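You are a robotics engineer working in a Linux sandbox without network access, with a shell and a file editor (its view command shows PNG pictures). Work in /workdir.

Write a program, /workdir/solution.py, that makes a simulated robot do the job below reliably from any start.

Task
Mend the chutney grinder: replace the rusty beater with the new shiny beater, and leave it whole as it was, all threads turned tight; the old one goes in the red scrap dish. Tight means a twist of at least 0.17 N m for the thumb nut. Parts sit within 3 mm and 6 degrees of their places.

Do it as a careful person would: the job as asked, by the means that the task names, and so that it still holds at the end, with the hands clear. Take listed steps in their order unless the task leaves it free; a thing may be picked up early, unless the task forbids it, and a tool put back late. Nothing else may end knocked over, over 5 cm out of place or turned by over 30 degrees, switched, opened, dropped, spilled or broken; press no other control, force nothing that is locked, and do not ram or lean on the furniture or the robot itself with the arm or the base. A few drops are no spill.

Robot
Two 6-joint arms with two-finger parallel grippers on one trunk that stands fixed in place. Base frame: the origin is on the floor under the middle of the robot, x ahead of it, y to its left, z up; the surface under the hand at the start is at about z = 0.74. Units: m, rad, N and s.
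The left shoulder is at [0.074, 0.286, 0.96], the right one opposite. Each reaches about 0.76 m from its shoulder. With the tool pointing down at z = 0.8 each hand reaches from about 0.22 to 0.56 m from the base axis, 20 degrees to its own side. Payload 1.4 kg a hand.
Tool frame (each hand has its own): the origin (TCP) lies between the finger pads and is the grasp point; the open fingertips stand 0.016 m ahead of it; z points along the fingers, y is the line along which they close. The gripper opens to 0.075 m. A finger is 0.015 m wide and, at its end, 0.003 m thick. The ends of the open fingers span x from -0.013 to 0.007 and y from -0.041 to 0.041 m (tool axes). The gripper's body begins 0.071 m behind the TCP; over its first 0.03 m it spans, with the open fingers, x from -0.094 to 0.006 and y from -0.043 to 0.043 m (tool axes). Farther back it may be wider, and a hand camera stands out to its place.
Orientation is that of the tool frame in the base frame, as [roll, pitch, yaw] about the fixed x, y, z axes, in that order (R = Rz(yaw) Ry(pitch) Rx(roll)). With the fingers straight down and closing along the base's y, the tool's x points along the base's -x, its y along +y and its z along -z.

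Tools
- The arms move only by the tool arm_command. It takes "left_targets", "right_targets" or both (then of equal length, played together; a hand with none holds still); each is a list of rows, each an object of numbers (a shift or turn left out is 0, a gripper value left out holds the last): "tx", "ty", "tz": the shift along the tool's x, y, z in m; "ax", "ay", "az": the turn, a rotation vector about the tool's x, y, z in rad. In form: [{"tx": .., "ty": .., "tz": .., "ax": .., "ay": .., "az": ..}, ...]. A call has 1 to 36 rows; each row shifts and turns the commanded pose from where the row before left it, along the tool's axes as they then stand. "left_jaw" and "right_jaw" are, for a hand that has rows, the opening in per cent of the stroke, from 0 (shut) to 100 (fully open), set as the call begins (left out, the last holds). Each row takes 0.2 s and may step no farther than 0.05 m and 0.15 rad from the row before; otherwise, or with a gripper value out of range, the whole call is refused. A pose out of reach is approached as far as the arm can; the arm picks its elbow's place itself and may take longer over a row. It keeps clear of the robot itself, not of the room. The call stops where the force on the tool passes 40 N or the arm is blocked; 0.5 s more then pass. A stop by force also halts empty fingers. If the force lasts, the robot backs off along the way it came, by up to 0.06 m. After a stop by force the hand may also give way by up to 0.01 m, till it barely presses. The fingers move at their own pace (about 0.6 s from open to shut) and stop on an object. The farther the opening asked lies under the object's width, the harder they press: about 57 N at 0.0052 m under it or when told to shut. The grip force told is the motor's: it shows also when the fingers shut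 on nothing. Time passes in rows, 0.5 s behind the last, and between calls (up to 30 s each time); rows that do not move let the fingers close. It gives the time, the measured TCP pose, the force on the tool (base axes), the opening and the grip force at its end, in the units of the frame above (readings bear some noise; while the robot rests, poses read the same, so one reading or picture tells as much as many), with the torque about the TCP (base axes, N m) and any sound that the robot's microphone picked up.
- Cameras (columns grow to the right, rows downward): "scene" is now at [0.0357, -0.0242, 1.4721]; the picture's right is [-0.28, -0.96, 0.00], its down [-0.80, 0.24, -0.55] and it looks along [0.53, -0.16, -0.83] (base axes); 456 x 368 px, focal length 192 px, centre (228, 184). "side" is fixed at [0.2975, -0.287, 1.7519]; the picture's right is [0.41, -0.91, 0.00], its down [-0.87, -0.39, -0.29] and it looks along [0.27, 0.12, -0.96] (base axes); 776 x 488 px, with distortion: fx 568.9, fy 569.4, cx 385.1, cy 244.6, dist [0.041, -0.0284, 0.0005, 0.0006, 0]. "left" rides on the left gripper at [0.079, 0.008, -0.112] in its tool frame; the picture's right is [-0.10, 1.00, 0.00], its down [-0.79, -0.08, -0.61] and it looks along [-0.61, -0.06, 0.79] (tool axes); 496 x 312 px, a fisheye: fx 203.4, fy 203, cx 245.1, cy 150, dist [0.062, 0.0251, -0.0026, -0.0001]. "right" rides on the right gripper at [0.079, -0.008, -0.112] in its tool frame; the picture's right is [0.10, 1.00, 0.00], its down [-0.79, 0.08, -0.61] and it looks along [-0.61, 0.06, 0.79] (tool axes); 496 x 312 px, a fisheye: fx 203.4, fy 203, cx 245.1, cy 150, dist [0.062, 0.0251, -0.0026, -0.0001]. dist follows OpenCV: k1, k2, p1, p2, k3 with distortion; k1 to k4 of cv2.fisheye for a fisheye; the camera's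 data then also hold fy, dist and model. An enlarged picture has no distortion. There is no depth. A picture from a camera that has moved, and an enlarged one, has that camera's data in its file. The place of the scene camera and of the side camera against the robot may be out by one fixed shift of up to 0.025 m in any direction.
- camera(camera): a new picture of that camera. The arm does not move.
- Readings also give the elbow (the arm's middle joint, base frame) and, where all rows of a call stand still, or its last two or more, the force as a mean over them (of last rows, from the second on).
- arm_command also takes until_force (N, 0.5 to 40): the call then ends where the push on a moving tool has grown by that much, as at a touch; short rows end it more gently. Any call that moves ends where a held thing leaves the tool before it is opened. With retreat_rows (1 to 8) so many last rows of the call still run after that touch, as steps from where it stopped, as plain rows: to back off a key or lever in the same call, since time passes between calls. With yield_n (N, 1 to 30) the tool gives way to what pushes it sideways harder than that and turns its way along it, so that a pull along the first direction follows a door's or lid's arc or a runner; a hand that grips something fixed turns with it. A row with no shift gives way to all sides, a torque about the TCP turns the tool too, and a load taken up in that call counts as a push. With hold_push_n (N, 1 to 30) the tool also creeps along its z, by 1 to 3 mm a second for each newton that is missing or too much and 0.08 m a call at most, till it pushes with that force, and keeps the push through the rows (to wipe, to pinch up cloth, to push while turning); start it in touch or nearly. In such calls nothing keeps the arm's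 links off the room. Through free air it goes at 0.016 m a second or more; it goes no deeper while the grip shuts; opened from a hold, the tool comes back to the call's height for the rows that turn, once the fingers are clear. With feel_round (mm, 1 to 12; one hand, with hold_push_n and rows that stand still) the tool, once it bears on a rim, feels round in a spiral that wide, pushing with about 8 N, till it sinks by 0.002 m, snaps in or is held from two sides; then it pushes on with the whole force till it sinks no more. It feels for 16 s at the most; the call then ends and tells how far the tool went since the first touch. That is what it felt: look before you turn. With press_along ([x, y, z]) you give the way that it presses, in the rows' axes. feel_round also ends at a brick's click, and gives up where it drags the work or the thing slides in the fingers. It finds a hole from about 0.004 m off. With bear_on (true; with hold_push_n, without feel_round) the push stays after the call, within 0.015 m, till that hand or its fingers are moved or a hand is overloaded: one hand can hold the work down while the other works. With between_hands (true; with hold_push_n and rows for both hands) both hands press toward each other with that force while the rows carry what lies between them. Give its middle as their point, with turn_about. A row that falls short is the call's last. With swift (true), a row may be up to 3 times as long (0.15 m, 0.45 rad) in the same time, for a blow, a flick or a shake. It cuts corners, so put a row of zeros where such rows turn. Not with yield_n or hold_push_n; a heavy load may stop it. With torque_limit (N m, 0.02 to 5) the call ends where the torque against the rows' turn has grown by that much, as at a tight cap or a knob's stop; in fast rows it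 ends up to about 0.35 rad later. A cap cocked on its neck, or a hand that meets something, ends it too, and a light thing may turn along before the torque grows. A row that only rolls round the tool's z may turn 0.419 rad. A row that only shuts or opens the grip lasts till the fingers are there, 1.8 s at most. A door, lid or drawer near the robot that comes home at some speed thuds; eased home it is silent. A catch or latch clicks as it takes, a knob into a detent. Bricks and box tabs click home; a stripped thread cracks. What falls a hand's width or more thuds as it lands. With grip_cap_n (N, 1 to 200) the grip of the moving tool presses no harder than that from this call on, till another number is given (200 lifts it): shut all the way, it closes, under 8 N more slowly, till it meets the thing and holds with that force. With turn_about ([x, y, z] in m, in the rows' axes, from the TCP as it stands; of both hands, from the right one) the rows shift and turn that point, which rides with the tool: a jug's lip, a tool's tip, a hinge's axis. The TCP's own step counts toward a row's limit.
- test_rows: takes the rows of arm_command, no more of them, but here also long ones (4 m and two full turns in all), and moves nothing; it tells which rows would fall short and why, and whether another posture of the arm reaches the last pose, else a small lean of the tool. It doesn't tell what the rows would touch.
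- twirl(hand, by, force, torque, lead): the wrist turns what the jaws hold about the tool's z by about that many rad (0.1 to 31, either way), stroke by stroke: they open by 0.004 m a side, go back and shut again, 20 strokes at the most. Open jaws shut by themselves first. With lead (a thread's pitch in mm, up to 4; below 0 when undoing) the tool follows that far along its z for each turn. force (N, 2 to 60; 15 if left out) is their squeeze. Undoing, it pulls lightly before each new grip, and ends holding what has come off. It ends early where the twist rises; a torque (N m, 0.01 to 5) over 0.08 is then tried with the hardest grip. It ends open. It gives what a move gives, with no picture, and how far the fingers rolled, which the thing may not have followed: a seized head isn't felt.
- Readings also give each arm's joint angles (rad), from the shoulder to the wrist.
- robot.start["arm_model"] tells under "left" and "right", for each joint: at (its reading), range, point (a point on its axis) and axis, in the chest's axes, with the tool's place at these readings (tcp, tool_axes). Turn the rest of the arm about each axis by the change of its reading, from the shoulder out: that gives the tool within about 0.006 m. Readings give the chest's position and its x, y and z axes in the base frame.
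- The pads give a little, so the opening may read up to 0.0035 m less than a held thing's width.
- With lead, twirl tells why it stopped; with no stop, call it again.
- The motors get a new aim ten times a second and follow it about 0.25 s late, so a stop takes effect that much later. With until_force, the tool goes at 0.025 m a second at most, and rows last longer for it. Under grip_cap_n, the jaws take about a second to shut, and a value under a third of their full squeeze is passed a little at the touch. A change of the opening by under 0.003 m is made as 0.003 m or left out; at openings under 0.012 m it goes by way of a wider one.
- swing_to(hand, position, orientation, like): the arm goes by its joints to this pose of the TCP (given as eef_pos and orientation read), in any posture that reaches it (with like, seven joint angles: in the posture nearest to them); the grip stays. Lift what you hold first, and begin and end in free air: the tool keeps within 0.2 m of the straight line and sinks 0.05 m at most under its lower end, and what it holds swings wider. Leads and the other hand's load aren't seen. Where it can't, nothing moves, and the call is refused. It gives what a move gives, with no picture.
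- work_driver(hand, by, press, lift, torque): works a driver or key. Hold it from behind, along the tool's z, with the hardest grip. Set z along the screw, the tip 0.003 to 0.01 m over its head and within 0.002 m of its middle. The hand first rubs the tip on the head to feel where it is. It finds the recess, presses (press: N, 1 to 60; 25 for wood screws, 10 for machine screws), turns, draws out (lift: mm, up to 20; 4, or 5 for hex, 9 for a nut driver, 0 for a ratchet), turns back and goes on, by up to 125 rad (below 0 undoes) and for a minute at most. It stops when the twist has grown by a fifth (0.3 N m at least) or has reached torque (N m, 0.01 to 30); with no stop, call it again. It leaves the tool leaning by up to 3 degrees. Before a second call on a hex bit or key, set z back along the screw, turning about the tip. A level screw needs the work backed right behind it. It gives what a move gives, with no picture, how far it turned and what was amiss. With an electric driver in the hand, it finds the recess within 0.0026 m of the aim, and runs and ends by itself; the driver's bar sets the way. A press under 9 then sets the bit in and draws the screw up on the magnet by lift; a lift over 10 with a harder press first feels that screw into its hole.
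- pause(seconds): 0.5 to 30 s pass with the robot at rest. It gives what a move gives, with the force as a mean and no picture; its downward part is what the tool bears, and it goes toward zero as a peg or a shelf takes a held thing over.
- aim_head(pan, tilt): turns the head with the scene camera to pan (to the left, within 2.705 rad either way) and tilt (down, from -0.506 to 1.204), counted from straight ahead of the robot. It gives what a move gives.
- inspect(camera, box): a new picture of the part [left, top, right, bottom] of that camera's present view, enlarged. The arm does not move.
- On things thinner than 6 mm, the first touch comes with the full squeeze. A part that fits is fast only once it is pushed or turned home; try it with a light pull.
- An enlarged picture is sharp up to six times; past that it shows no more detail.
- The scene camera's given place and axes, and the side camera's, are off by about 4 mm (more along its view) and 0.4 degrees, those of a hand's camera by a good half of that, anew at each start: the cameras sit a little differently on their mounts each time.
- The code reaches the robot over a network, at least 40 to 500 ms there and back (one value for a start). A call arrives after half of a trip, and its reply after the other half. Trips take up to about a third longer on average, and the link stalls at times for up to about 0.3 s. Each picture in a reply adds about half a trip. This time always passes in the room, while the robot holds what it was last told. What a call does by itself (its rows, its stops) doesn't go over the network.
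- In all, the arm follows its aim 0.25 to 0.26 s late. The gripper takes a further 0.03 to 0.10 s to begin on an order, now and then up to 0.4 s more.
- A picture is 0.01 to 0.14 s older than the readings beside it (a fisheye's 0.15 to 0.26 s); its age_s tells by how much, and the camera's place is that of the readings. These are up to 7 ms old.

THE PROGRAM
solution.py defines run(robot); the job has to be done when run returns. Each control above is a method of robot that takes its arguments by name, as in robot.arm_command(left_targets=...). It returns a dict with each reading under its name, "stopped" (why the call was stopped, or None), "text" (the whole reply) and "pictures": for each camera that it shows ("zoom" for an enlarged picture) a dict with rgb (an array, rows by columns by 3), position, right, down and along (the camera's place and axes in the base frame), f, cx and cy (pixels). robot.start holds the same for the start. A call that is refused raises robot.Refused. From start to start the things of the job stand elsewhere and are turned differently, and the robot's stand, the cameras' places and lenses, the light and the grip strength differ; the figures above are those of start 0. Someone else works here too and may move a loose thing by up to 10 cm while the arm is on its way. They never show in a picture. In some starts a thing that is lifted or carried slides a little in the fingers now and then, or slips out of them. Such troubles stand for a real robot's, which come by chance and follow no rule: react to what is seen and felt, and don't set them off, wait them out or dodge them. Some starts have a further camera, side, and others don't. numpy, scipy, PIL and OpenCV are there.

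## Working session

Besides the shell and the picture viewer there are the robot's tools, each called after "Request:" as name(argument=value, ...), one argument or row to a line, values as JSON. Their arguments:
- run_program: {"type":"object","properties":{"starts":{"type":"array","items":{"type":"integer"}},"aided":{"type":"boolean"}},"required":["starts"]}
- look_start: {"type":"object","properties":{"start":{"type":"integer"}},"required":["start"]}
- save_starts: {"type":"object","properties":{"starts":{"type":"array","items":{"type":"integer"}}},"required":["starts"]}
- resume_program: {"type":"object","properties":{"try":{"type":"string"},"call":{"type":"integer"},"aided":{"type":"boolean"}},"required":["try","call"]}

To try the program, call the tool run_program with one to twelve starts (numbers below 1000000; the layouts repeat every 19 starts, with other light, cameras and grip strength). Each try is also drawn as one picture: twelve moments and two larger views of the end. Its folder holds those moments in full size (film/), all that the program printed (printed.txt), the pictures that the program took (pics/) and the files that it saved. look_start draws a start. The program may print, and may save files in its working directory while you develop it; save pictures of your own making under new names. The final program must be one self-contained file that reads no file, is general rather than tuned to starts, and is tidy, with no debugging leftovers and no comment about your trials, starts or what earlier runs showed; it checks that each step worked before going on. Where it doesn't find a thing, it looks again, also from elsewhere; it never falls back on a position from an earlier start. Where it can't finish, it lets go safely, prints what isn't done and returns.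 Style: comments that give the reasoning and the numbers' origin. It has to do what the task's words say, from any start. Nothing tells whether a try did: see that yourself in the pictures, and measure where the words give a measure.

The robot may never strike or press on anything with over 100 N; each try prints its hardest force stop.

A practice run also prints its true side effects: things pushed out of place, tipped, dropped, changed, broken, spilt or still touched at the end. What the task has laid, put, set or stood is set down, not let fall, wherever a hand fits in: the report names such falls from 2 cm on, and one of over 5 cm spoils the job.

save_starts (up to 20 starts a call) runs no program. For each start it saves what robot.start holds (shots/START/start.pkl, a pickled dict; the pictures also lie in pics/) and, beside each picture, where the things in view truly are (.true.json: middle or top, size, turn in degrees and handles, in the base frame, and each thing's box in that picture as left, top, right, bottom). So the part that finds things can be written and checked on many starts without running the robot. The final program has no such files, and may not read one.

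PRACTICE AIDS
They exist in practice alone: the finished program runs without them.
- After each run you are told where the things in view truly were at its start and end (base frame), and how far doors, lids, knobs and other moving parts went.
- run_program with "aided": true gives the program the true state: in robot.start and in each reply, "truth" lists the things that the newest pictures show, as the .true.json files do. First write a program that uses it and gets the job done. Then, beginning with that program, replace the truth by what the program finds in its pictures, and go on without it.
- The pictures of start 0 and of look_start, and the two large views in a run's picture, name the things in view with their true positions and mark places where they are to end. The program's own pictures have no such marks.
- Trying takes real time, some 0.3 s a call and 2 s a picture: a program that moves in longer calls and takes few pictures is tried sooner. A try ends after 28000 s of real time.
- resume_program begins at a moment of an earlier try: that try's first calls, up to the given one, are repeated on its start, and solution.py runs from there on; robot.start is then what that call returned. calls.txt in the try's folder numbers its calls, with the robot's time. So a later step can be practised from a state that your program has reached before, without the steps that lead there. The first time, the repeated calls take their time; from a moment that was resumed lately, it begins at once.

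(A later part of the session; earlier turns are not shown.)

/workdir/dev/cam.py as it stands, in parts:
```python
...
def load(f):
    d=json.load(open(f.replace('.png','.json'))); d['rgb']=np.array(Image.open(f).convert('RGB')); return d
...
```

```bash
cd /workdir; mkdir -p src; cat > src/p1_geom.py <<'E'
import cv2
import numpy as np
from scipy import ndimage
from scipy.optimize import least_squares
from scipy.spatial.transform import Rotation

UP = np.array([0.0, 0.0, 1.0])
SIDE = {"left": 1, "right": -1}
TABLE_Z = 0.74


class Failed(Exception):
    """A step could not be done; the text says which."""


# ---------------------------------------------------------------- geometry

def turn(vector):
    return Rotation.from_rotvec(vector).as_matrix()


def turn_of(matrix):
    return Rotation.from_matrix(matrix).as_rotvec()


def rot_x(a):
    c, s = np.cos(a), np.sin(a)
    return np.array([[1, 0, 0], [0, c, -s], [0, s, c]])


def rot_y(a):
    c, s = np.cos(a), np.sin(a)
    return np.array([[c, 0, s], [0, 1, 0], [-s, 0, c]])


def rot_z(a):
    c, s = np.cos(a), np.sin(a)
    return np.array([[c, -s, 0], [s, c, 0], [0, 0, 1]])


def wrap(a, period=2 * np.pi):
    return (a + period / 2) % period - period / 2


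def heading(a):
    return np.array([np.cos(a), np.sin(a), 0.0])


def at_height(p, z):
    return np.array([p[0], p[1], z])


def flat_distance(p, q):
    return float(np.hypot(p[0] - q[0], p[1] - q[1]))


HANGING = np.diag([-1.0, 1.0, -1.0])


def down(yaw, lean=0.0):
    """Fingers down, the hand's camera looking along `yaw`; `lean` swings the fingertips that way."""
    return rot_z(yaw) @ rot_y(-lean) @ HANGING


def yaw_of(R):
    """The yaw of down() that has the same closing line as R."""
    return np.arctan2(-R[0, 1], R[1, 1])


# Link lengths and joint ranges are those of robot.start["arm_model"], with the joints set straight.
UPPER_ARM, FOREARM, WRIST = 0.264, np.array([0.245, 0.0, 0.06]), np.array([0.0, 0.0, -0.074])
WRIST_TO_TCP = np.array([0.0439, 0.0, 0.1663])
JOINT_LOW = np.array([-2.58, -1.53, 0.035, -1.536, 0.035, -2.059])
JOINT_HIGH = np.array([3.01, 2.059, 3.05, 1.536, 3.10, 2.059])


def shoulder(hand):
    return np.array([0.06, 0.3 * SIDE[hand], 0.96])


def forward(hand, q):
    """Tool pose at the six joint angles q."""
    s = SIDE[hand]
    R = rot_z(-s * q[0])
    p = shoulder(hand) + 0.02 * R[:, 0]
    R = R @ rot_y(q[1])
    p = p + UPPER_ARM * R[:, 2]
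    R = R @ rot_y(q[2] - np.pi / 2)
    p = p + R @ FOREARM
    R = R @ rot_y(q[3] - np.pi / 2)
    p = p + R @ WRIST
    R = R @ rot_x(s * (q[4] - np.pi / 2)) @ rot_z(s * q[5]) @ HANGING
    return p + R @ WRIST_TO_TCP, R


def inverse(hand, p, R):
    """Joint angles (elbow up) for a tool pose, or None if the arm is too short."""
    s = SIDE[hand]
    wrist = p - R @ WRIST_TO_TCP - shoulder(hand)
    swing = np.arctan2(wrist[1], wrist[0])
    M = rot_z(-swing) @ R @ HANGING
    pitch = np.arctan2(M[0, 2], M[2, 2])
    side = -np.arcsin(np.clip(M[1, 2], -1, 1))
    roll = np.arctan2(M[1, 0], M[1, 1])
    end = rot_z(-swing) @ wrist - [0.02, 0, 0] - rot_y(pitch) @ WRIST
    span = np.hypot(end[0], end[2])
    cosine = (UPPER_ARM ** 2 + span ** 2 - FOREARM @ FOREARM) / (2 * UPPER_ARM * span)
    if abs(cosine) > 1:
        return None
    upper = np.arctan2(end[0], end[2]) - np.arccos(cosine)
    fore = end - UPPER_ARM * np.array([np.sin(upper), 0, np.cos(upper)])
    fore = np.arctan2(FOREARM[2], FOREARM[0]) - np.arctan2(fore[2], fore[0])
    return np.array([-s * swing, upper, fore - upper + np.pi / 2, pitch - fore + np.pi / 2,
                     np.pi / 2 + s * side, s * roll])


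# ---------------------------------------------------------------- pictures

class View:
    """A picture with its lens and its camera's pose (the columns of R: right, down, along)."""

    def __init__(self, picture):
        self.rgb = np.ascontiguousarray(picture["rgb"])
        self.f = np.array([picture["f"], picture.get("fy", picture["f"])], float)
        self.c = np.array([picture["cx"], picture["cy"]], float)
        self.k = np.array(picture["dist"], float) if picture.get("model") == "fisheye" else None
        u, _, v = np.linalg.svd(np.array([picture[a] for a in ("right", "down", "along")], float).T)
        self.p, self.R = np.array(picture["position"], float), u @ v
        self.size = np.array(self.rgb.shape[1::-1])

    def project(self, points):
        """Picture coordinates, counted from the corner of the first pixel."""
        x = (np.asarray(points, float) - self.p) @ self.R
        if self.k is None:
            return self.c + self.f * x[..., :2] / np.maximum(x[..., 2:], 1e-6)
        r = np.maximum(np.hypot(x[..., 0], x[..., 1]), 1e-9)
        angle = np.minimum(np.arctan2(r, x[..., 2]), 1.6)
        angle = angle * np.polyval([*self.k[::-1], 1], angle ** 2)
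        return self.c + self.f * x[..., :2] * (angle / r)[..., None]

    def bearings(self, pixels):
        """Unit rays in the camera's own axes."""
        x = (np.asarray(pixels, float) - self.c) / self.f
        r = np.maximum(np.hypot(x[..., 0], x[..., 1]), 1e-9)
        if self.k is None:
            angle = np.arctan(r)
        else:
            angle = r.copy()
            for _ in range(8):
                slope = np.polyval([*(self.k * [3, 5, 7, 9])[::-1], 1], angle ** 2)
                angle = angle - (angle * np.polyval([*self.k[::-1], 1], angle ** 2) - r) / slope
        return np.concatenate([x * (np.sin(angle) / r)[..., None], np.cos(angle)[..., None]], -1)

    def on_level(self, pixels, z):
        """Where the rays through these pixels meet the level z."""
        rays = self.bearings(pixels) @ self.R.T
        return self.p + rays * ((z - self.p[2]) / rays[..., 2])[..., None]

    def inside(self, pixels, border=2):
        return np.all((pixels > border) & (pixels < self.size - border), axis=-1)

    def sample(self, image, pixels):
        """Values of an image of this view's size at picture coordinates (any array shape)."""
        flat = (pixels.reshape(-1, 2) - 0.5).astype(np.float32)
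        padded = np.zeros((-(-len(flat) // 1000) * 1000, 2), np.float32)
        padded[:len(flat)] = flat
        values = cv2.remap(image, padded.reshape(-1, 1000, 2), None, cv2.INTER_LINEAR,
                           borderMode=cv2.BORDER_REPLICATE)
        return values.reshape(len(padded), -1)[:len(flat)].reshape(pixels.shape[:-1] + image.shape[2:])


E
cat > src/p2_calib.py <<'E'
# ---------------------------------------------------------------- the arm's own errors

class ArmErrors:
    """What lies between the motors' readings and the true hand.

    The readings are out by a constant angle at each joint, which tilts the hand by several
    degrees, and the camera sits a little off its stated mount. Both show in how the room moves
    through the hand's pictures, so they are fitted to corner points seen from a dozen poses.
    """

    def __init__(self, hand, tool, view):
        self.hand = hand
        p, R = tool
        self.mount = (R.T @ (view.p - p), R.T @ view.R)
        self.x = np.zeros(12)       # six joint offsets, the camera's shift, the camera's turn
        self.shift = np.zeros(3)    # brings the fitted frame back onto the base frame

    def joints_of(self, view):
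        R = view.R @ self.mount[1].T
        return inverse(self.hand, view.p - R @ self.mount[0], R)

    def camera_in_tool(self, x=None):
        x = self.x if x is None else x
        return self.mount[0] + x[6:9], turn(x[9:12]) @ self.mount[1]

    def camera(self, q, x):
        p, R = forward(self.hand, q + x[:6])
        place, axes = self.camera_in_tool(x)
        return p + R @ place + self.shift, R @ axes

    def tool(self, q):
        p, R = forward(self.hand, q + self.x[:6])
        return p + self.shift, R

    def joints_for(self, p, R):
        q = inverse(self.hand, p - self.shift, R)
        return None if q is None else q - self.x[:6]

    def place(self, view):
        """Puts a view of this hand's camera where the camera truly was."""
        if not hasattr(view, "q"):
            view.q = self.joints_of(view)
        view.p, view.R = self.camera(view.q, self.x)
        view.tool = self.tool(view.q)
        return view

    # Expected sizes: the first joint's offset only turns the whole frame and is left alone; the
    # camera's mount is good to about 2.5 mm and 0.25 degrees; the gears' play is near 0.12 degrees.
    SPREAD = np.array([1e-5, 0.015, 0.015, 0.1, 0.1, 0.1] + [0.0025] * 3 + [0.004] * 3)
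    PLAY = 0.002

    def fit(self, views):
        """Fits the errors; returns the number of sightings that agree with the fit."""
        for view in views:
            self.place(view)
        points = [corner_points(view) for view in views]
        pairs = match_points(points)
        if len(pairs) < 200:
            return 0
        rays = np.concatenate([view.bearings(p[0]) for view, p in zip(views, points)])
        owner = np.concatenate([np.full(len(p[0]), i) for i, p in enumerate(points)])
        pairs = pairs[self._fit_pairs(views, rays, owner, pairs)]
        used, track = link_tracks(pairs, owner)
        if len(used) < 200:
            return 0
        agreeing = self._adjust(views, rays[used], owner[used], track)
        # The errors are smallest at the fingertips in the middle of the work space, so the fitted
        # frame is moved to agree with the readings there.
        q = inverse(self.hand, np.array([0.38, 0.15 * SIDE[self.hand], 0.87]), down(-0.4 * SIDE[self.hand]))
        self.shift = forward(self.hand, q)[0] - forward(self.hand, q + self.x[:6])[0]
        for view in views:
            self.place(view)
        return agreeing

    def _fit_pairs(self, views, rays, owner, pairs):
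        """First fit: two rays to one point lie in one plane with the line between the cameras."""
        i, j = owner[pairs[:, 0]], owner[pairs[:, 1]]

        def misfit(offsets):
            poses = [self.camera(view.q, np.r_[0, offsets, np.zeros(6)]) for view in views]
            places, axes = np.array([p for p, _ in poses]), np.array([R for _, R in poses])
            d = np.einsum("nij,nj->ni", axes[owner], rays)
            line = places[j] - places[i]
            line /= np.linalg.norm(line, axis=1, keepdims=True) + 1e-9
            return np.einsum("ni,ni->n", np.cross(d[pairs[:, 0]], d[pairs[:, 1]]), line)

        offsets = np.zeros(5)
        for scale in (0.04, 0.012, 0.004):
            offsets = least_squares(lambda o: np.r_[misfit(o), 0.02 * o / self.SPREAD[1:6]], offsets,
                                    loss="cauchy", f_scale=scale, x_scale=0.01, max_nfev=15).x
        self.x = np.r_[0, offsets, np.zeros(6)]
        return np.abs(misfit(offsets)) < 0.012

    def _adjust(self, views, rays, owner, track):
        """Bundle adjustment of the errors, each picture's play and the points (Gauss-Newton)."""
        n, m = len(views), track.max() + 1
        spread = np.r_[self.SPREAD, np.full(6 * n, self.PLAY)]
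        x = np.r_[self.x, np.zeros(6 * n)]
        points = None
        for scale in (0.01, 0.007, 0.005, 0.003, 0.002, 0.002, 0.0015, 0.0015, 0.0015, 0.0015):
            places, axes, slopes = np.zeros((n, 3)), np.zeros((n, 3, 3)), np.zeros((n, 6, len(x)))
            for i, view in enumerate(views):
                q = view.q + x[12 + 6 * i:18 + 6 * i]
                places[i], axes[i] = self.camera(q, x[:12])
                for k in range(12):
                    p, R = self.camera(q, x[:12] + 1e-6 * np.eye(12)[k])
                    slopes[i, :, k] = np.r_[turn_of(R @ axes[i].T), p - places[i]] / 1e-6
                slopes[i, :, 12 + 6 * i:18 + 6 * i] = slopes[i, :, :6]
            d = np.einsum("nij,nj->ni", axes[owner], rays)
            if points is None:
                across = np.eye(3) - d[:, :, None] * d[:, None, :]
                sums = sum_by(track, np.einsum("nij,nj->ni", across, places[owner]), m)
                points = np.linalg.solve(sum_by(track, across, m) + 1e-9 * np.eye(3), sums[..., None])[..., 0]
            sight = points[track] - places[owner]
            length = np.linalg.norm(sight, axis=1)
            sight /= length[:, None]
            error = np.linalg.norm(sight - d, axis=1)
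            weight = 1 / np.sqrt(1 + (error / scale) ** 2) / 0.0015 * (error < 6 * scale) * (length > 0.1)
            by_point = (np.eye(3) - sight[:, :, None] * sight[:, None, :]) / length[:, None, None]
            by_pose = np.concatenate([np.cross(d[:, None, :], -np.eye(3)), -by_point], 2)
            by_x = by_pose @ slopes[owner] * weight[:, None, None]
            by_point *= weight[:, None, None]
            misfit = (sight - d) * weight[:, None]
            # The points are eliminated first (Schur complement), which leaves a small dense system.
            to_point = by_point.transpose(0, 2, 1)
            inverse_pp = np.linalg.inv(sum_by(track, to_point @ by_point, m) + 4 * np.eye(3))
            mixed = sum_by(track, to_point @ by_x, m)
            pull = sum_by(track, np.einsum("nij,nj->ni", to_point, misfit), m)
            flat, reduced = by_x.reshape(-1, len(x)), (inverse_pp @ mixed).reshape(-1, len(x))
            normal = flat.T @ flat - mixed.reshape(-1, len(x)).T @ reduced + np.diag(spread ** -2.0)
            step = -np.linalg.solve(normal, flat.T @ misfit.ravel() - reduced.T @ pull.ravel() + x / spread ** 2)
            x += step
            points -= np.einsum("nij,nj->ni", inverse_pp, pull + mixed @ step)
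        self.x = x[:12]
        self.debug = dict(play=x[12:].reshape(n, 6), sd=np.sqrt(np.diag(np.linalg.inv(normal)))[:12], err=np.median(error), cnt=np.bincount(owner[error < 0.004], minlength=n), points=points)  # DEV
        return int((error < 0.004).sum())


def sum_by(index, values, count):
    total = np.zeros((count,) + values.shape[1:])
    np.add.at(total, index, values)
    return total


def corner_points(view):
    grey = cv2.cvtColor(view.rgb, cv2.COLOR_RGB2GRAY)
    grey = np.clip(grey * (170 / max(np.percentile(grey, 90), 20)), 0, 255).astype(np.uint8)
    grey = cv2.resize(grey, None, fx=1.5, fy=1.5, interpolation=cv2.INTER_CUBIC)
    sift = cv2.SIFT_create(1500, contrastThreshold=0.015, enable_precise_upscale=True)
    keys, looks = sift.detectAndCompute(grey, None)
    if looks is None:
        return np.zeros((0, 2)), np.zeros((0, 128), np.float32)
    small = np.array([k.size < 14 for k in keys])       # large blobs are placed too vaguely
    pixels = (np.array([k.pt for k in keys]) + 0.5) / 1.5
    return pixels[small], np.sqrt(looks / (looks.sum(1, keepdims=True) + 1e-6))[small]


def match_points(points):
    """Pairs of point numbers (counted through all pictures) that look alike and like no other."""
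    first = np.cumsum([0] + [len(p[0]) for p in points])
    pairs = [np.zeros((0, 2), int)]
    for i, (pixels_i, looks_i) in enumerate(points):
        for j, (pixels_j, looks_j) in enumerate(points[:i]):
            if min(len(pixels_i), len(pixels_j)) < 10:
                continue
            likeness = looks_i @ looks_j.T
            a = np.arange(len(likeness))
            b = likeness.argmax(1)
            good = likeness.argmax(0)[b] == a
            best = likeness[a, b]
            likeness[a, b] = 0
            good &= 1 - best < 0.6 * (1 - likeness.max(1))
            good &= np.linalg.norm(pixels_i - pixels_j[b], axis=1) > 3      # the gripper rides along
            pairs.append(np.stack([first[i] + a[good], first[j] + b[good]], 1))
    return np.concatenate(pairs)


def link_tracks(pairs, owner):
    """Chains pairs into tracks of three or more sightings, at most one from each picture."""
    label = np.arange(len(owner))
    while np.any(label[pairs[:, 0]] != label[pairs[:, 1]]):
        low = label[pairs].min(1)
        np.minimum.at(label, pairs[:, 0], low)
        np.minimum.at(label, pairs[:, 1], low)
    size = np.bincount(label, minlength=len(owner))
    pictures = np.bincount(np.unique(np.stack([label, owner], 1), axis=0)[:, 0], minlength=len(owner))
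    used = np.nonzero((size[label] >= 3) & (size[label] == pictures[label]))[0]
    return used, np.unique(label[used], return_inverse=True)[1]


E
cat > /tmp/a.py <<'E'
exec(open('src/p1_geom.py').read()+open('src/p2_calib.py').read())
import pickle,time
np.set_printoptions(precision=2,suppress=True,linewidth=200)
st=pickle.load(open('shots/0/start.pkl','rb'));log=pickle.load(open('runs/003_start0/log.pkl','rb'))
h='right'
for hh in SIDE:
    q=np.array([.3,.5,1.,.7,1.1,.8]);print(inverse(hh,*forward(hh,q))-q, forward(hh,np.array(st[hh+'_joint angles'])[[0,1,3,4,5,6]])[0]-st[hh+'_eef_pos'])
tool=(np.array(st[h+'_eef_pos']),Rotation.from_euler('xyz',st[h+'_orientation']).as_matrix())
for sl in(slice(0,12),slice(12,24),slice(24,36),slice(33,45),slice(0,30)):
    E=ArmErrors(h,tool,View(st['pictures'][h]));t=time.time()
    n=E.fit([View(l['pic']) for l in log[sl]]);d=E.debug
    print(n,round(time.time()-t,1),np.degrees(E.x[:6]),E.x[6:9]*1000,np.degrees(E.x[9:]),'sd',np.degrees(d['sd'][1:6]),d['sd'][6:9]*1000,'play',np.degrees(d['play'].std(0)),d['err']*203,E.shift*1000)
E
python3 /tmp/a.py
```

```text
[ 0.  0. -0.  0.  0.  0.] [-0.  0. -0.]
[ 0.  0. -0.  0.  0.  0.] [0. 0. 0.]
2923 2.5 [-0.    0.98 -0.01 -2.94 -1.43  0.26] [ 2.85  1.81 -3.19] [ 0.11 -0.12 -0.04] sd [0.2  0.25 0.26 0.16 0.24] [0.34 0.56 0.86] play [0.08 0.05 0.04 0.08 0.05 0.03] 0.10768949074214584 [-7.98 -8.49  7.71]
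2755 2.2 [ 0.    0.76  0.01 -2.84 -1.5   0.2 ] [ 2.85  1.03 -3.42] [ 0.15 -0.13 -0.02] sd [0.19 0.3  0.36 0.16 0.24] [0.45 0.64 1.15] play [0.07 0.06 0.05 0.05 0.08 0.03] 0.11428576873193293 [-7.8  -8.57  6.4 ]
2383 1.9 [-0.    0.84  0.09 -3.09 -1.38  0.29] [ 2.93  1.56 -3.64] [ 0.01  0.05 -0.03] sd [0.19 0.29 0.34 0.15 0.25] [0.31 0.57 0.83] play [0.09 0.04 0.04 0.05 0.09 0.04] 0.12979776800005824 [-8.36 -8.53  7.29]
2755 2.0 [ 0.    1.06  0.01 -3.09 -1.35  0.28] [ 3.    1.83 -3.51] [-0.   -0.04 -0.04] sd [0.16 0.34 0.34 0.13 0.24] [0.28 0.55 0.93] play [0.1  0.05 0.02 0.07 0.08 0.05] 0.11276369254654736 [-8.42 -8.44  8.34]
8328 9.2 [ 0.    0.95  0.02 -2.99 -1.33  0.24] [ 3.06  1.65 -3.74] [ 0.05 -0.05 -0.03] sd [0.1  0.15 0.17 0.09 0.23] [0.18 0.52 0.58] play [0.09 0.06 0.04 0.08 0.08 0.05] 0.14791846494754957 [-8.17 -8.25  7.68]
```

```bash
cd /workdir; cat > src/p3_arm.py <<'E'
# ---------------------------------------------------------------- moving an arm

STILL = {"tx": 0.0}


def read_pose(reply, hand):
    return (np.array(reply[hand + "_eef_pos"], float),
            Rotation.from_euler("xyz", reply[hand + "_orientation"]).as_matrix())


def between(a, b, share):
    return a[0] + share * (b[0] - a[0]), a[1] @ turn(share * turn_of(a[1].T @ b[1]))


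def pieces(a, b, step, angle):
    return int(max(1, np.ceil(np.linalg.norm(b[0] - a[0]) / step),
                   np.ceil(np.linalg.norm(turn_of(a[1].T @ b[1])) / angle)))


def rows_between(a, b):
    """Rows for arm_command from pose a to pose b, inside its limits of 0.05 m and 0.15 rad a row."""
    n = pieces(a, b, 0.048, 0.145)
    rows = []
    for i in range(n):
        (p0, R0), (p1, R1) = between(a, b, i / n), between(a, b, (i + 1) / n)
        values = np.r_[R0.T @ (p1 - p0), turn_of(R0.T @ R1)]
        rows.append(dict(zip(("tx", "ty", "tz", "ax", "ay", "az"), map(float, values))))
    return rows


class Arm:
    """One arm, driven in true coordinates. p and R are its aim; pose() tells where it has got to."""

    def __init__(self, robot, hand):
        self.robot, self.hand, self.side = robot, hand, SIDE[hand]
        self.reply = robot.start
        self.errors = ArmErrors(hand, read_pose(robot.start, hand), View(robot.start["pictures"][hand]))
        self.aim_here()

    # ------------------------------------------------------------ readings

    def pose(self):
        raw = read_pose(self.reply, self.hand)
        q = inverse(self.hand, *raw)
        if q is None:       # only noise can put a reading beyond the stretched arm
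            q = np.array(self.reply[self.hand + "_joint angles"])[[0, 1, 3, 4, 5, 6]]
        return self.errors.tool(q)

    def aim_here(self):
        """After a call that stopped early the robot's own aim is where the hand stands."""
        self.command = read_pose(self.reply, self.hand)
        self.p, self.R = self.pose()

    @property
    def width(self):
        return self.reply[self.hand + "_width"]

    @property
    def force(self):
        return np.array(self.reply.get(self.hand + "_mean force", self.reply[self.hand + "_ft_force"]))

    @property
    def torque(self):
        return np.array(self.reply[self.hand + "_torque"])

    def margin(self, p, R):
        """How far the nearest joint stays from its stop at this pose (rad); negative if out of reach."""
        q = self.errors.joints_for(np.asarray(p, float), R)
        if q is None:
            return -1.0
        stretch = q[2] + self.errors.x[2] - 0.24 - 0.12     # the arm is straight at 0.24 rad
        return float(min((q - JOINT_LOW).min(), (JOINT_HIGH - q).min(), stretch))

    def azimuth(self, p):
        base = shoulder(self.hand)
        return np.arctan2(p[1] - base[1], p[0] - base[0])

    # ------------------------------------------------------------ motion

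    def _send(self, rows, jaw=None, **options):
        if jaw is not None:
            options[self.hand + "_jaw"] = float(np.clip(jaw / 0.075 * 100, 0, 100))
        for first in range(0, len(rows), 36):
            self.reply = self.robot.arm_command(**{self.hand + "_targets": rows[first:first + 36]}, **options)
            log_call(self, rows[first:first + 36], options)  # DEV
            if self.reply["stopped"]:
                self.aim_here()
                return False
        return True

    def _rows_through(self, joint_path):
        rows = []
        for q in joint_path:
            command = forward(self.hand, q)
            rows += rows_between(self.command, command)
            self.command = command
        return rows

    def _joints(self, p, R):
        q = self.errors.joints_for(p, R)
        if q is None or min((q - JOINT_LOW).min(), (JOINT_HIGH - q).min()) < -0.01:
            raise Failed(f"the {self.hand} hand can't reach {np.round(p, 3)}")
        return np.clip(q, JOINT_LOW + 0.002, JOINT_HIGH - 0.002)

    def move(self, p=None, R=None, step=0.025, angle=0.12, rest=0, **options):
        """Straight move of the aim; False if the call was stopped on the way."""
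        goal = (self.p if p is None else np.array(p, float), self.R if R is None else R)
        start = (self.p, self.R)
        n = pieces(start, goal, step, angle)
        path = [self._joints(*between(start, goal, (i + 1) / n)) for i in range(n)]
        self.p, self.R = goal
        return self._send(self._rows_through(path) + [STILL] * rest, **options)

    def swing(self, p, R, rest=0, **options):
        """Move by the joints, for free air: unlike a straight line, it can't run into a joint's stop."""
        p = np.array(p, float)
        a, b = inverse(self.hand, *self.command), self._joints(p, R)
        if a is None:
            a = np.array(self.reply[self.hand + "_joint angles"])[[0, 1, 3, 4, 5, 6]]
        n = max(pieces((self.p, self.R), (p, R), 0.03, 0.13), int(np.abs(b - a).max() / 0.13) + 1)
        self.p, self.R = p, R
        return self._send(self._rows_through([a + (b - a) * (i + 1) / n for i in range(n)]) + [STILL] * rest,
                          **options)

    def settle(self, within=0.0006, tries=4):
        """Friction leaves the hand up to 3 mm off its aim; in free air, nudges it the rest of the way."""
        for _ in range(tries):
            p, R = self.pose()
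            miss, twist = self.p - p, turn_of(self.R @ R.T)
            if np.linalg.norm(miss) < within and np.linalg.norm(twist) < 0.012:
                return
            share = 1.0 if np.linalg.norm(miss) > 0.004 else 0.75
            nudged = (self.command[0] + share * miss, turn(share * twist) @ self.command[1])
            if not self._send(rows_between(self.command, nudged) + [STILL]):
                return

    def grip(self, opening, **options):
        self._send([STILL] * 3, jaw=opening, **options)
        return self.width

    # ------------------------------------------------------------ looking

    def look(self):
        view = self.errors.place(View(self.robot.camera(camera=self.hand)["pictures"][self.hand]))
        log_view(self, view)  # DEV
        return view

    # Poses for fitting the arm's errors: distance and bearing (toward the robot's middle) from the
    # arm's base, height, and the hand's yaw (from that bearing), lean and sideways tilt. Between them
    # they turn every joint well; all keep 0.06 m over the jar's lid and look at the table.
    SURVEY = [(0.24, 0.05, 0.99, 0.0, 0.0, 0.0), (0.40, 0.05, 0.97, -0.5, 0.35, 0.0),
              (0.44, 0.15, 0.96, 0.5, 0.3, -0.3), (0.36, 0.10, 0.96, 1.4, 0.0, 0.25),
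              (0.22, 0.30, 0.96, 0.9, -0.2, 0.0), (0.25, 0.70, 0.97, 0.1, 0.0, 0.35),
              (0.38, 0.75, 0.96, 0.4, 0.15, 0.0), (0.42, 0.60, 0.96, -0.5, 0.3, 0.3),
              (0.36, 0.65, 0.96, -1.5, 0.0, -0.25), (0.24, 0.75, 0.96, -1.1, -0.25, 0.0),
              (0.30, 0.40, 1.02, -0.4, 0.3, -0.35), (0.33, 0.35, 0.96, 0.0, 0.0, 0.0)]

    def survey(self):
        """Pictures of the table from all the survey poses."""
        views = []
        for distance, bearing, z, yaw, lean, tilt in self.SURVEY:
            bearing *= -self.side
            p = at_height(shoulder(self.hand) + distance * heading(bearing), z)
            R = down(bearing - self.side * yaw, lean) @ rot_x(self.side * tilt)
            if self.margin(p, R) > 0 and self.swing(p, R, rest=2):
                views.append(self.look())
        return views

    def park(self):
        self.swing(np.array([0.27, 0.31 * self.side, 1.0]), down(0.0))


E
cat > dev/devlib.py <<'E'
import os, sys, pickle, time
np.set_printoptions(precision=4, suppress=True, linewidth=220)
_OUT = open('out.txt', 'w', buffering=1) if os.path.exists('.link') else sys.stdout
_NCALL = [0]
def dbg(*a):
    print(*a, file=_OUT)
def log_call(arm, rows, options):
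    r = arm.reply; h = arm.hand; p, R = arm.pose()
    extra = [l for l in r['text'].split('\n') if not l.startswith(('left_', 'right_', 'chest', 'head', 't:')) and 'joints allow' not in l]
    dbg('  .', h[0], 't%.1f' % r['t'], 'n%d' % len(rows), {k.replace(h + '_', ''): (round(v, 2) if isinstance(v, float) else v) for k, v in options.items()} or '', p, 'e', ((p - arm.p) * 1000).round(1), np.degrees(turn_of(R @ arm.R.T)).round(1), 'F', arm.force.round(1), 'T', arm.torque, 'w', arm.width, 'g', r[h + '_grip_force'], extra or '')
_NV = [0]
def log_view(arm, view, tag=''):
    _NV[0] += 1
    os.makedirs('views', exist_ok=True)
    view.num = _NV[0]; view.hand = arm.hand; view.width = arm.width
    pickle.dump(view.__dict__, open('views/%03d.pkl' % _NV[0], 'wb'))
    dbg('  view', _NV[0], tag)
def load_view(f):
    v = View.__new__(View); v.__dict__.update(pickle.load(open(f, 'rb'))); return v
def truth(robot, names=None, cam='side'):
    r = robot.camera(camera=cam)
    T = {t['name']: t for t in r.get('truth', [])}
    if names:
        dbg('    truth', *[(n, T[n].get('centre'), T[n].get('yaw'), T[n].get('tilt')) for n in names if n in T])
    return T
E
cat > dev/build.sh <<'E'
#!/bin/bash
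# build.sh [extra files]: library parts + dev helpers + extra
cd /workdir; cat src/p[0-9]*.py dev/devlib.py "$@" > solution.py; cat src/p[0-9]*.py dev/devlib.py > dev/lib.py
E
chmod +x dev/build.sh
cat > dev/e3.py <<'E'
def run(robot):
    A={h:Arm(robot,h) for h in SIDE}
    for a in A.values(): a.park()
    D={}
    for h,a in A.items():
        V=a.survey()
        n=a.errors.fit(V);E=a.errors;d=E.debug
        dbg('CAL',h,len(V),n,np.degrees(E.x[:6]).round(2),(E.x[6:9]*1000).round(1),np.degrees(E.x[9:]).round(2),'sd',np.degrees(d['sd'][1:6]).round(2),(d['sd'][6:9]*1000).round(1),'play',np.degrees(d['play'].std(0)).round(2),round(d['err']*203,2),(E.shift*1000).round(1),d['cnt'])
        a.p,a.R=E.tool(inverse(h,*a.command))
        a.swing([0.36,0.2*a.side,0.95],down(0))
        Z=[]
        for w in(0.075,0.0375,0.0):
            a.grip(w);z=View(robot.inspect(camera=h,box=[175,80,315,180])['pictures']['zoom']);E.place(z);z.width=a.width;Z.append(z.__dict__)
        a.grip(0.075)
        D[h]=dict(V=[v.__dict__ for v in V],E=E.__dict__,Z=Z)
        a.park()
    D['scene']=robot.camera(camera='scene')['pictures']['scene']
    pickle.dump(D,open('cal.pkl','wb'))
E
dev/build.sh dev/e3.py; cat > /tmp/a.py <<'E'
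import sys;sys.path.insert(0,'dev')
from lib import *
class Rb: start=pickle.load(open('shots/0/start.pkl','rb'))
for h in SIDE:
  a=Arm(Rb,h)
  for distance, bearing, z, yaw, lean, tilt in a.SURVEY:
    bearing *= -a.side
    p = at_height(shoulder(h) + distance * heading(bearing), z)
    R = down(bearing - a.side * yaw, lean) @ rot_x(a.side * tilt)
    print(p,round(a.margin(p,R),2),inverse(h,p,R).round(2),(p+R@[0.079,0,-0.112]).round(2))
E
python3 /tmp/a.py
```

```text
[0.2997 0.288  0.99  ] 0.18 [ 0.05  0.04  1.74  1.36  1.57 -0.  ] [0.22 0.29 1.1 ]
[0.4595 0.28   0.97  ] 0.5 [0.07 0.35 1.44 1.04 1.74 0.49] [0.36 0.23 1.05]
[0.4951 0.2342 0.96  ] 0.62 [ 0.25  0.45  1.39  0.92  1.73 -0.39] [0.39 0.27 1.04]
[0.4182 0.2641 0.96  ] -0.12 [ 0.19  0.63  1.1   1.65  1.51 -1.32] [0.44 0.34 1.07]
[0.2702 0.235  0.96  ] 0.19 [ 0.52  0.06  1.9   1.34  1.7  -0.67] [0.25 0.29 1.09]
[0.2512 0.1389 0.97  ] 0.19 [ 0.53  0.15  1.74  1.34  1.23 -0.29] [0.22 0.22 1.08]
[0.338 0.041 0.96 ] 0.32 [ 0.77  0.45  1.34  1.22  1.52 -0.38] [0.3  0.13 1.06]
[0.4066 0.0629 0.96  ] 0.65 [0.5  0.36 1.5  0.89 1.41 0.38] [0.3  0.11 1.04]
[0.3466 0.0821 0.96  ] -0.11 [0.55 0.62 1.13 1.65 1.61 1.4 ] [0.32 0.   1.07]
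[0.2356 0.1364 0.96  ] 0.19 [0.49 0.12 1.85 1.34 1.39 0.82] [0.19 0.12 1.09]
[0.3363 0.1832 1.02  ] 0.11 [0.57 0.19 1.48 1.42 2.02 0.61] [0.23 0.14 1.1 ]
[0.37   0.1868 0.96  ] 0.22 [0.35 0.4  1.43 1.32 1.57 0.  ] [0.3  0.21 1.07]
[ 0.2997 -0.288   0.99  ] 0.18 [ 0.05  0.04  1.74  1.36  1.57 -0.  ] [ 0.22 -0.29  1.1 ]
[ 0.4595 -0.28    0.97  ] 0.5 [0.07 0.35 1.44 1.04 1.74 0.49] [ 0.36 -0.23  1.05]
[ 0.4951 -0.2342  0.96  ] 0.62 [ 0.25  0.45  1.39  0.92  1.73 -0.39] [ 0.39 -0.27  1.04]
[ 0.4182 -0.2641  0.96  ] -0.12 [ 0.19  0.63  1.1   1.65  1.51 -1.32] [ 0.44 -0.34  1.07]
[ 0.2702 -0.235   0.96  ] 0.19 [ 0.52  0.06  1.9   1.34  1.7  -0.67] [ 0.25 -0.29  1.09]
[ 0.2512 -0.1389  0.97  ] 0.19 [ 0.53  0.15  1.74  1.34  1.23 -0.29] [ 0.22 -0.22  1.08]
[ 0.338 -0.041  0.96 ] 0.32 [ 0.77  0.45  1.34  1.22  1.52 -0.38] [ 0.3  -0.13  1.06]
[ 0.4066 -0.0629  0.96  ] 0.65 [0.5  0.36 1.5  0.89 1.41 0.38] [ 0.3  -0.11  1.04]
[ 0.3466 -0.0821  0.96  ] -0.11 [0.55 0.62 1.13 1.65 1.61 1.4 ] [ 0.32 -0.    1.07]
[ 0.2356 -0.1364  0.96  ] 0.19 [0.49 0.12 1.85 1.34 1.39 0.82] [ 0.19 -0.12  1.09]
[ 0.3363 -0.1832  1.02  ] 0.11 [0.57 0.19 1.48 1.42 2.02 0.61] [ 0.23 -0.14  1.1 ]
[ 0.37   -0.1868  0.96  ] 0.22 [0.35 0.4  1.43 1.32 1.57 0.  ] [ 0.3  -0.21  1.07]
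```

```bash
cd /workdir; sed -i 's/(0.36, 0.10, 0.96, 1.4, 0.0, 0.25)/(0.38, 0.10, 0.96, 1.4, 0.0, -0.2)/; s/(0.36, 0.65, 0.96, -1.5, 0.0, -0.25)/(0.38, 0.65, 0.96, -1.5, 0.0, 0.2)/' src/p3_arm.py; dev/build.sh dev/e3.py; python3 /tmp/a.py | sed -n '4p;9p'
```

```text
[0.4381 0.2621 0.96  ] 0.47 [ 0.24  0.28  1.6   1.07  1.63 -1.27] [0.41 0.34 1.07]
[0.3625 0.07   0.96  ] 0.48 [0.52 0.26 1.63 1.06 1.53 1.37] [0.29 0.03 1.07]
```

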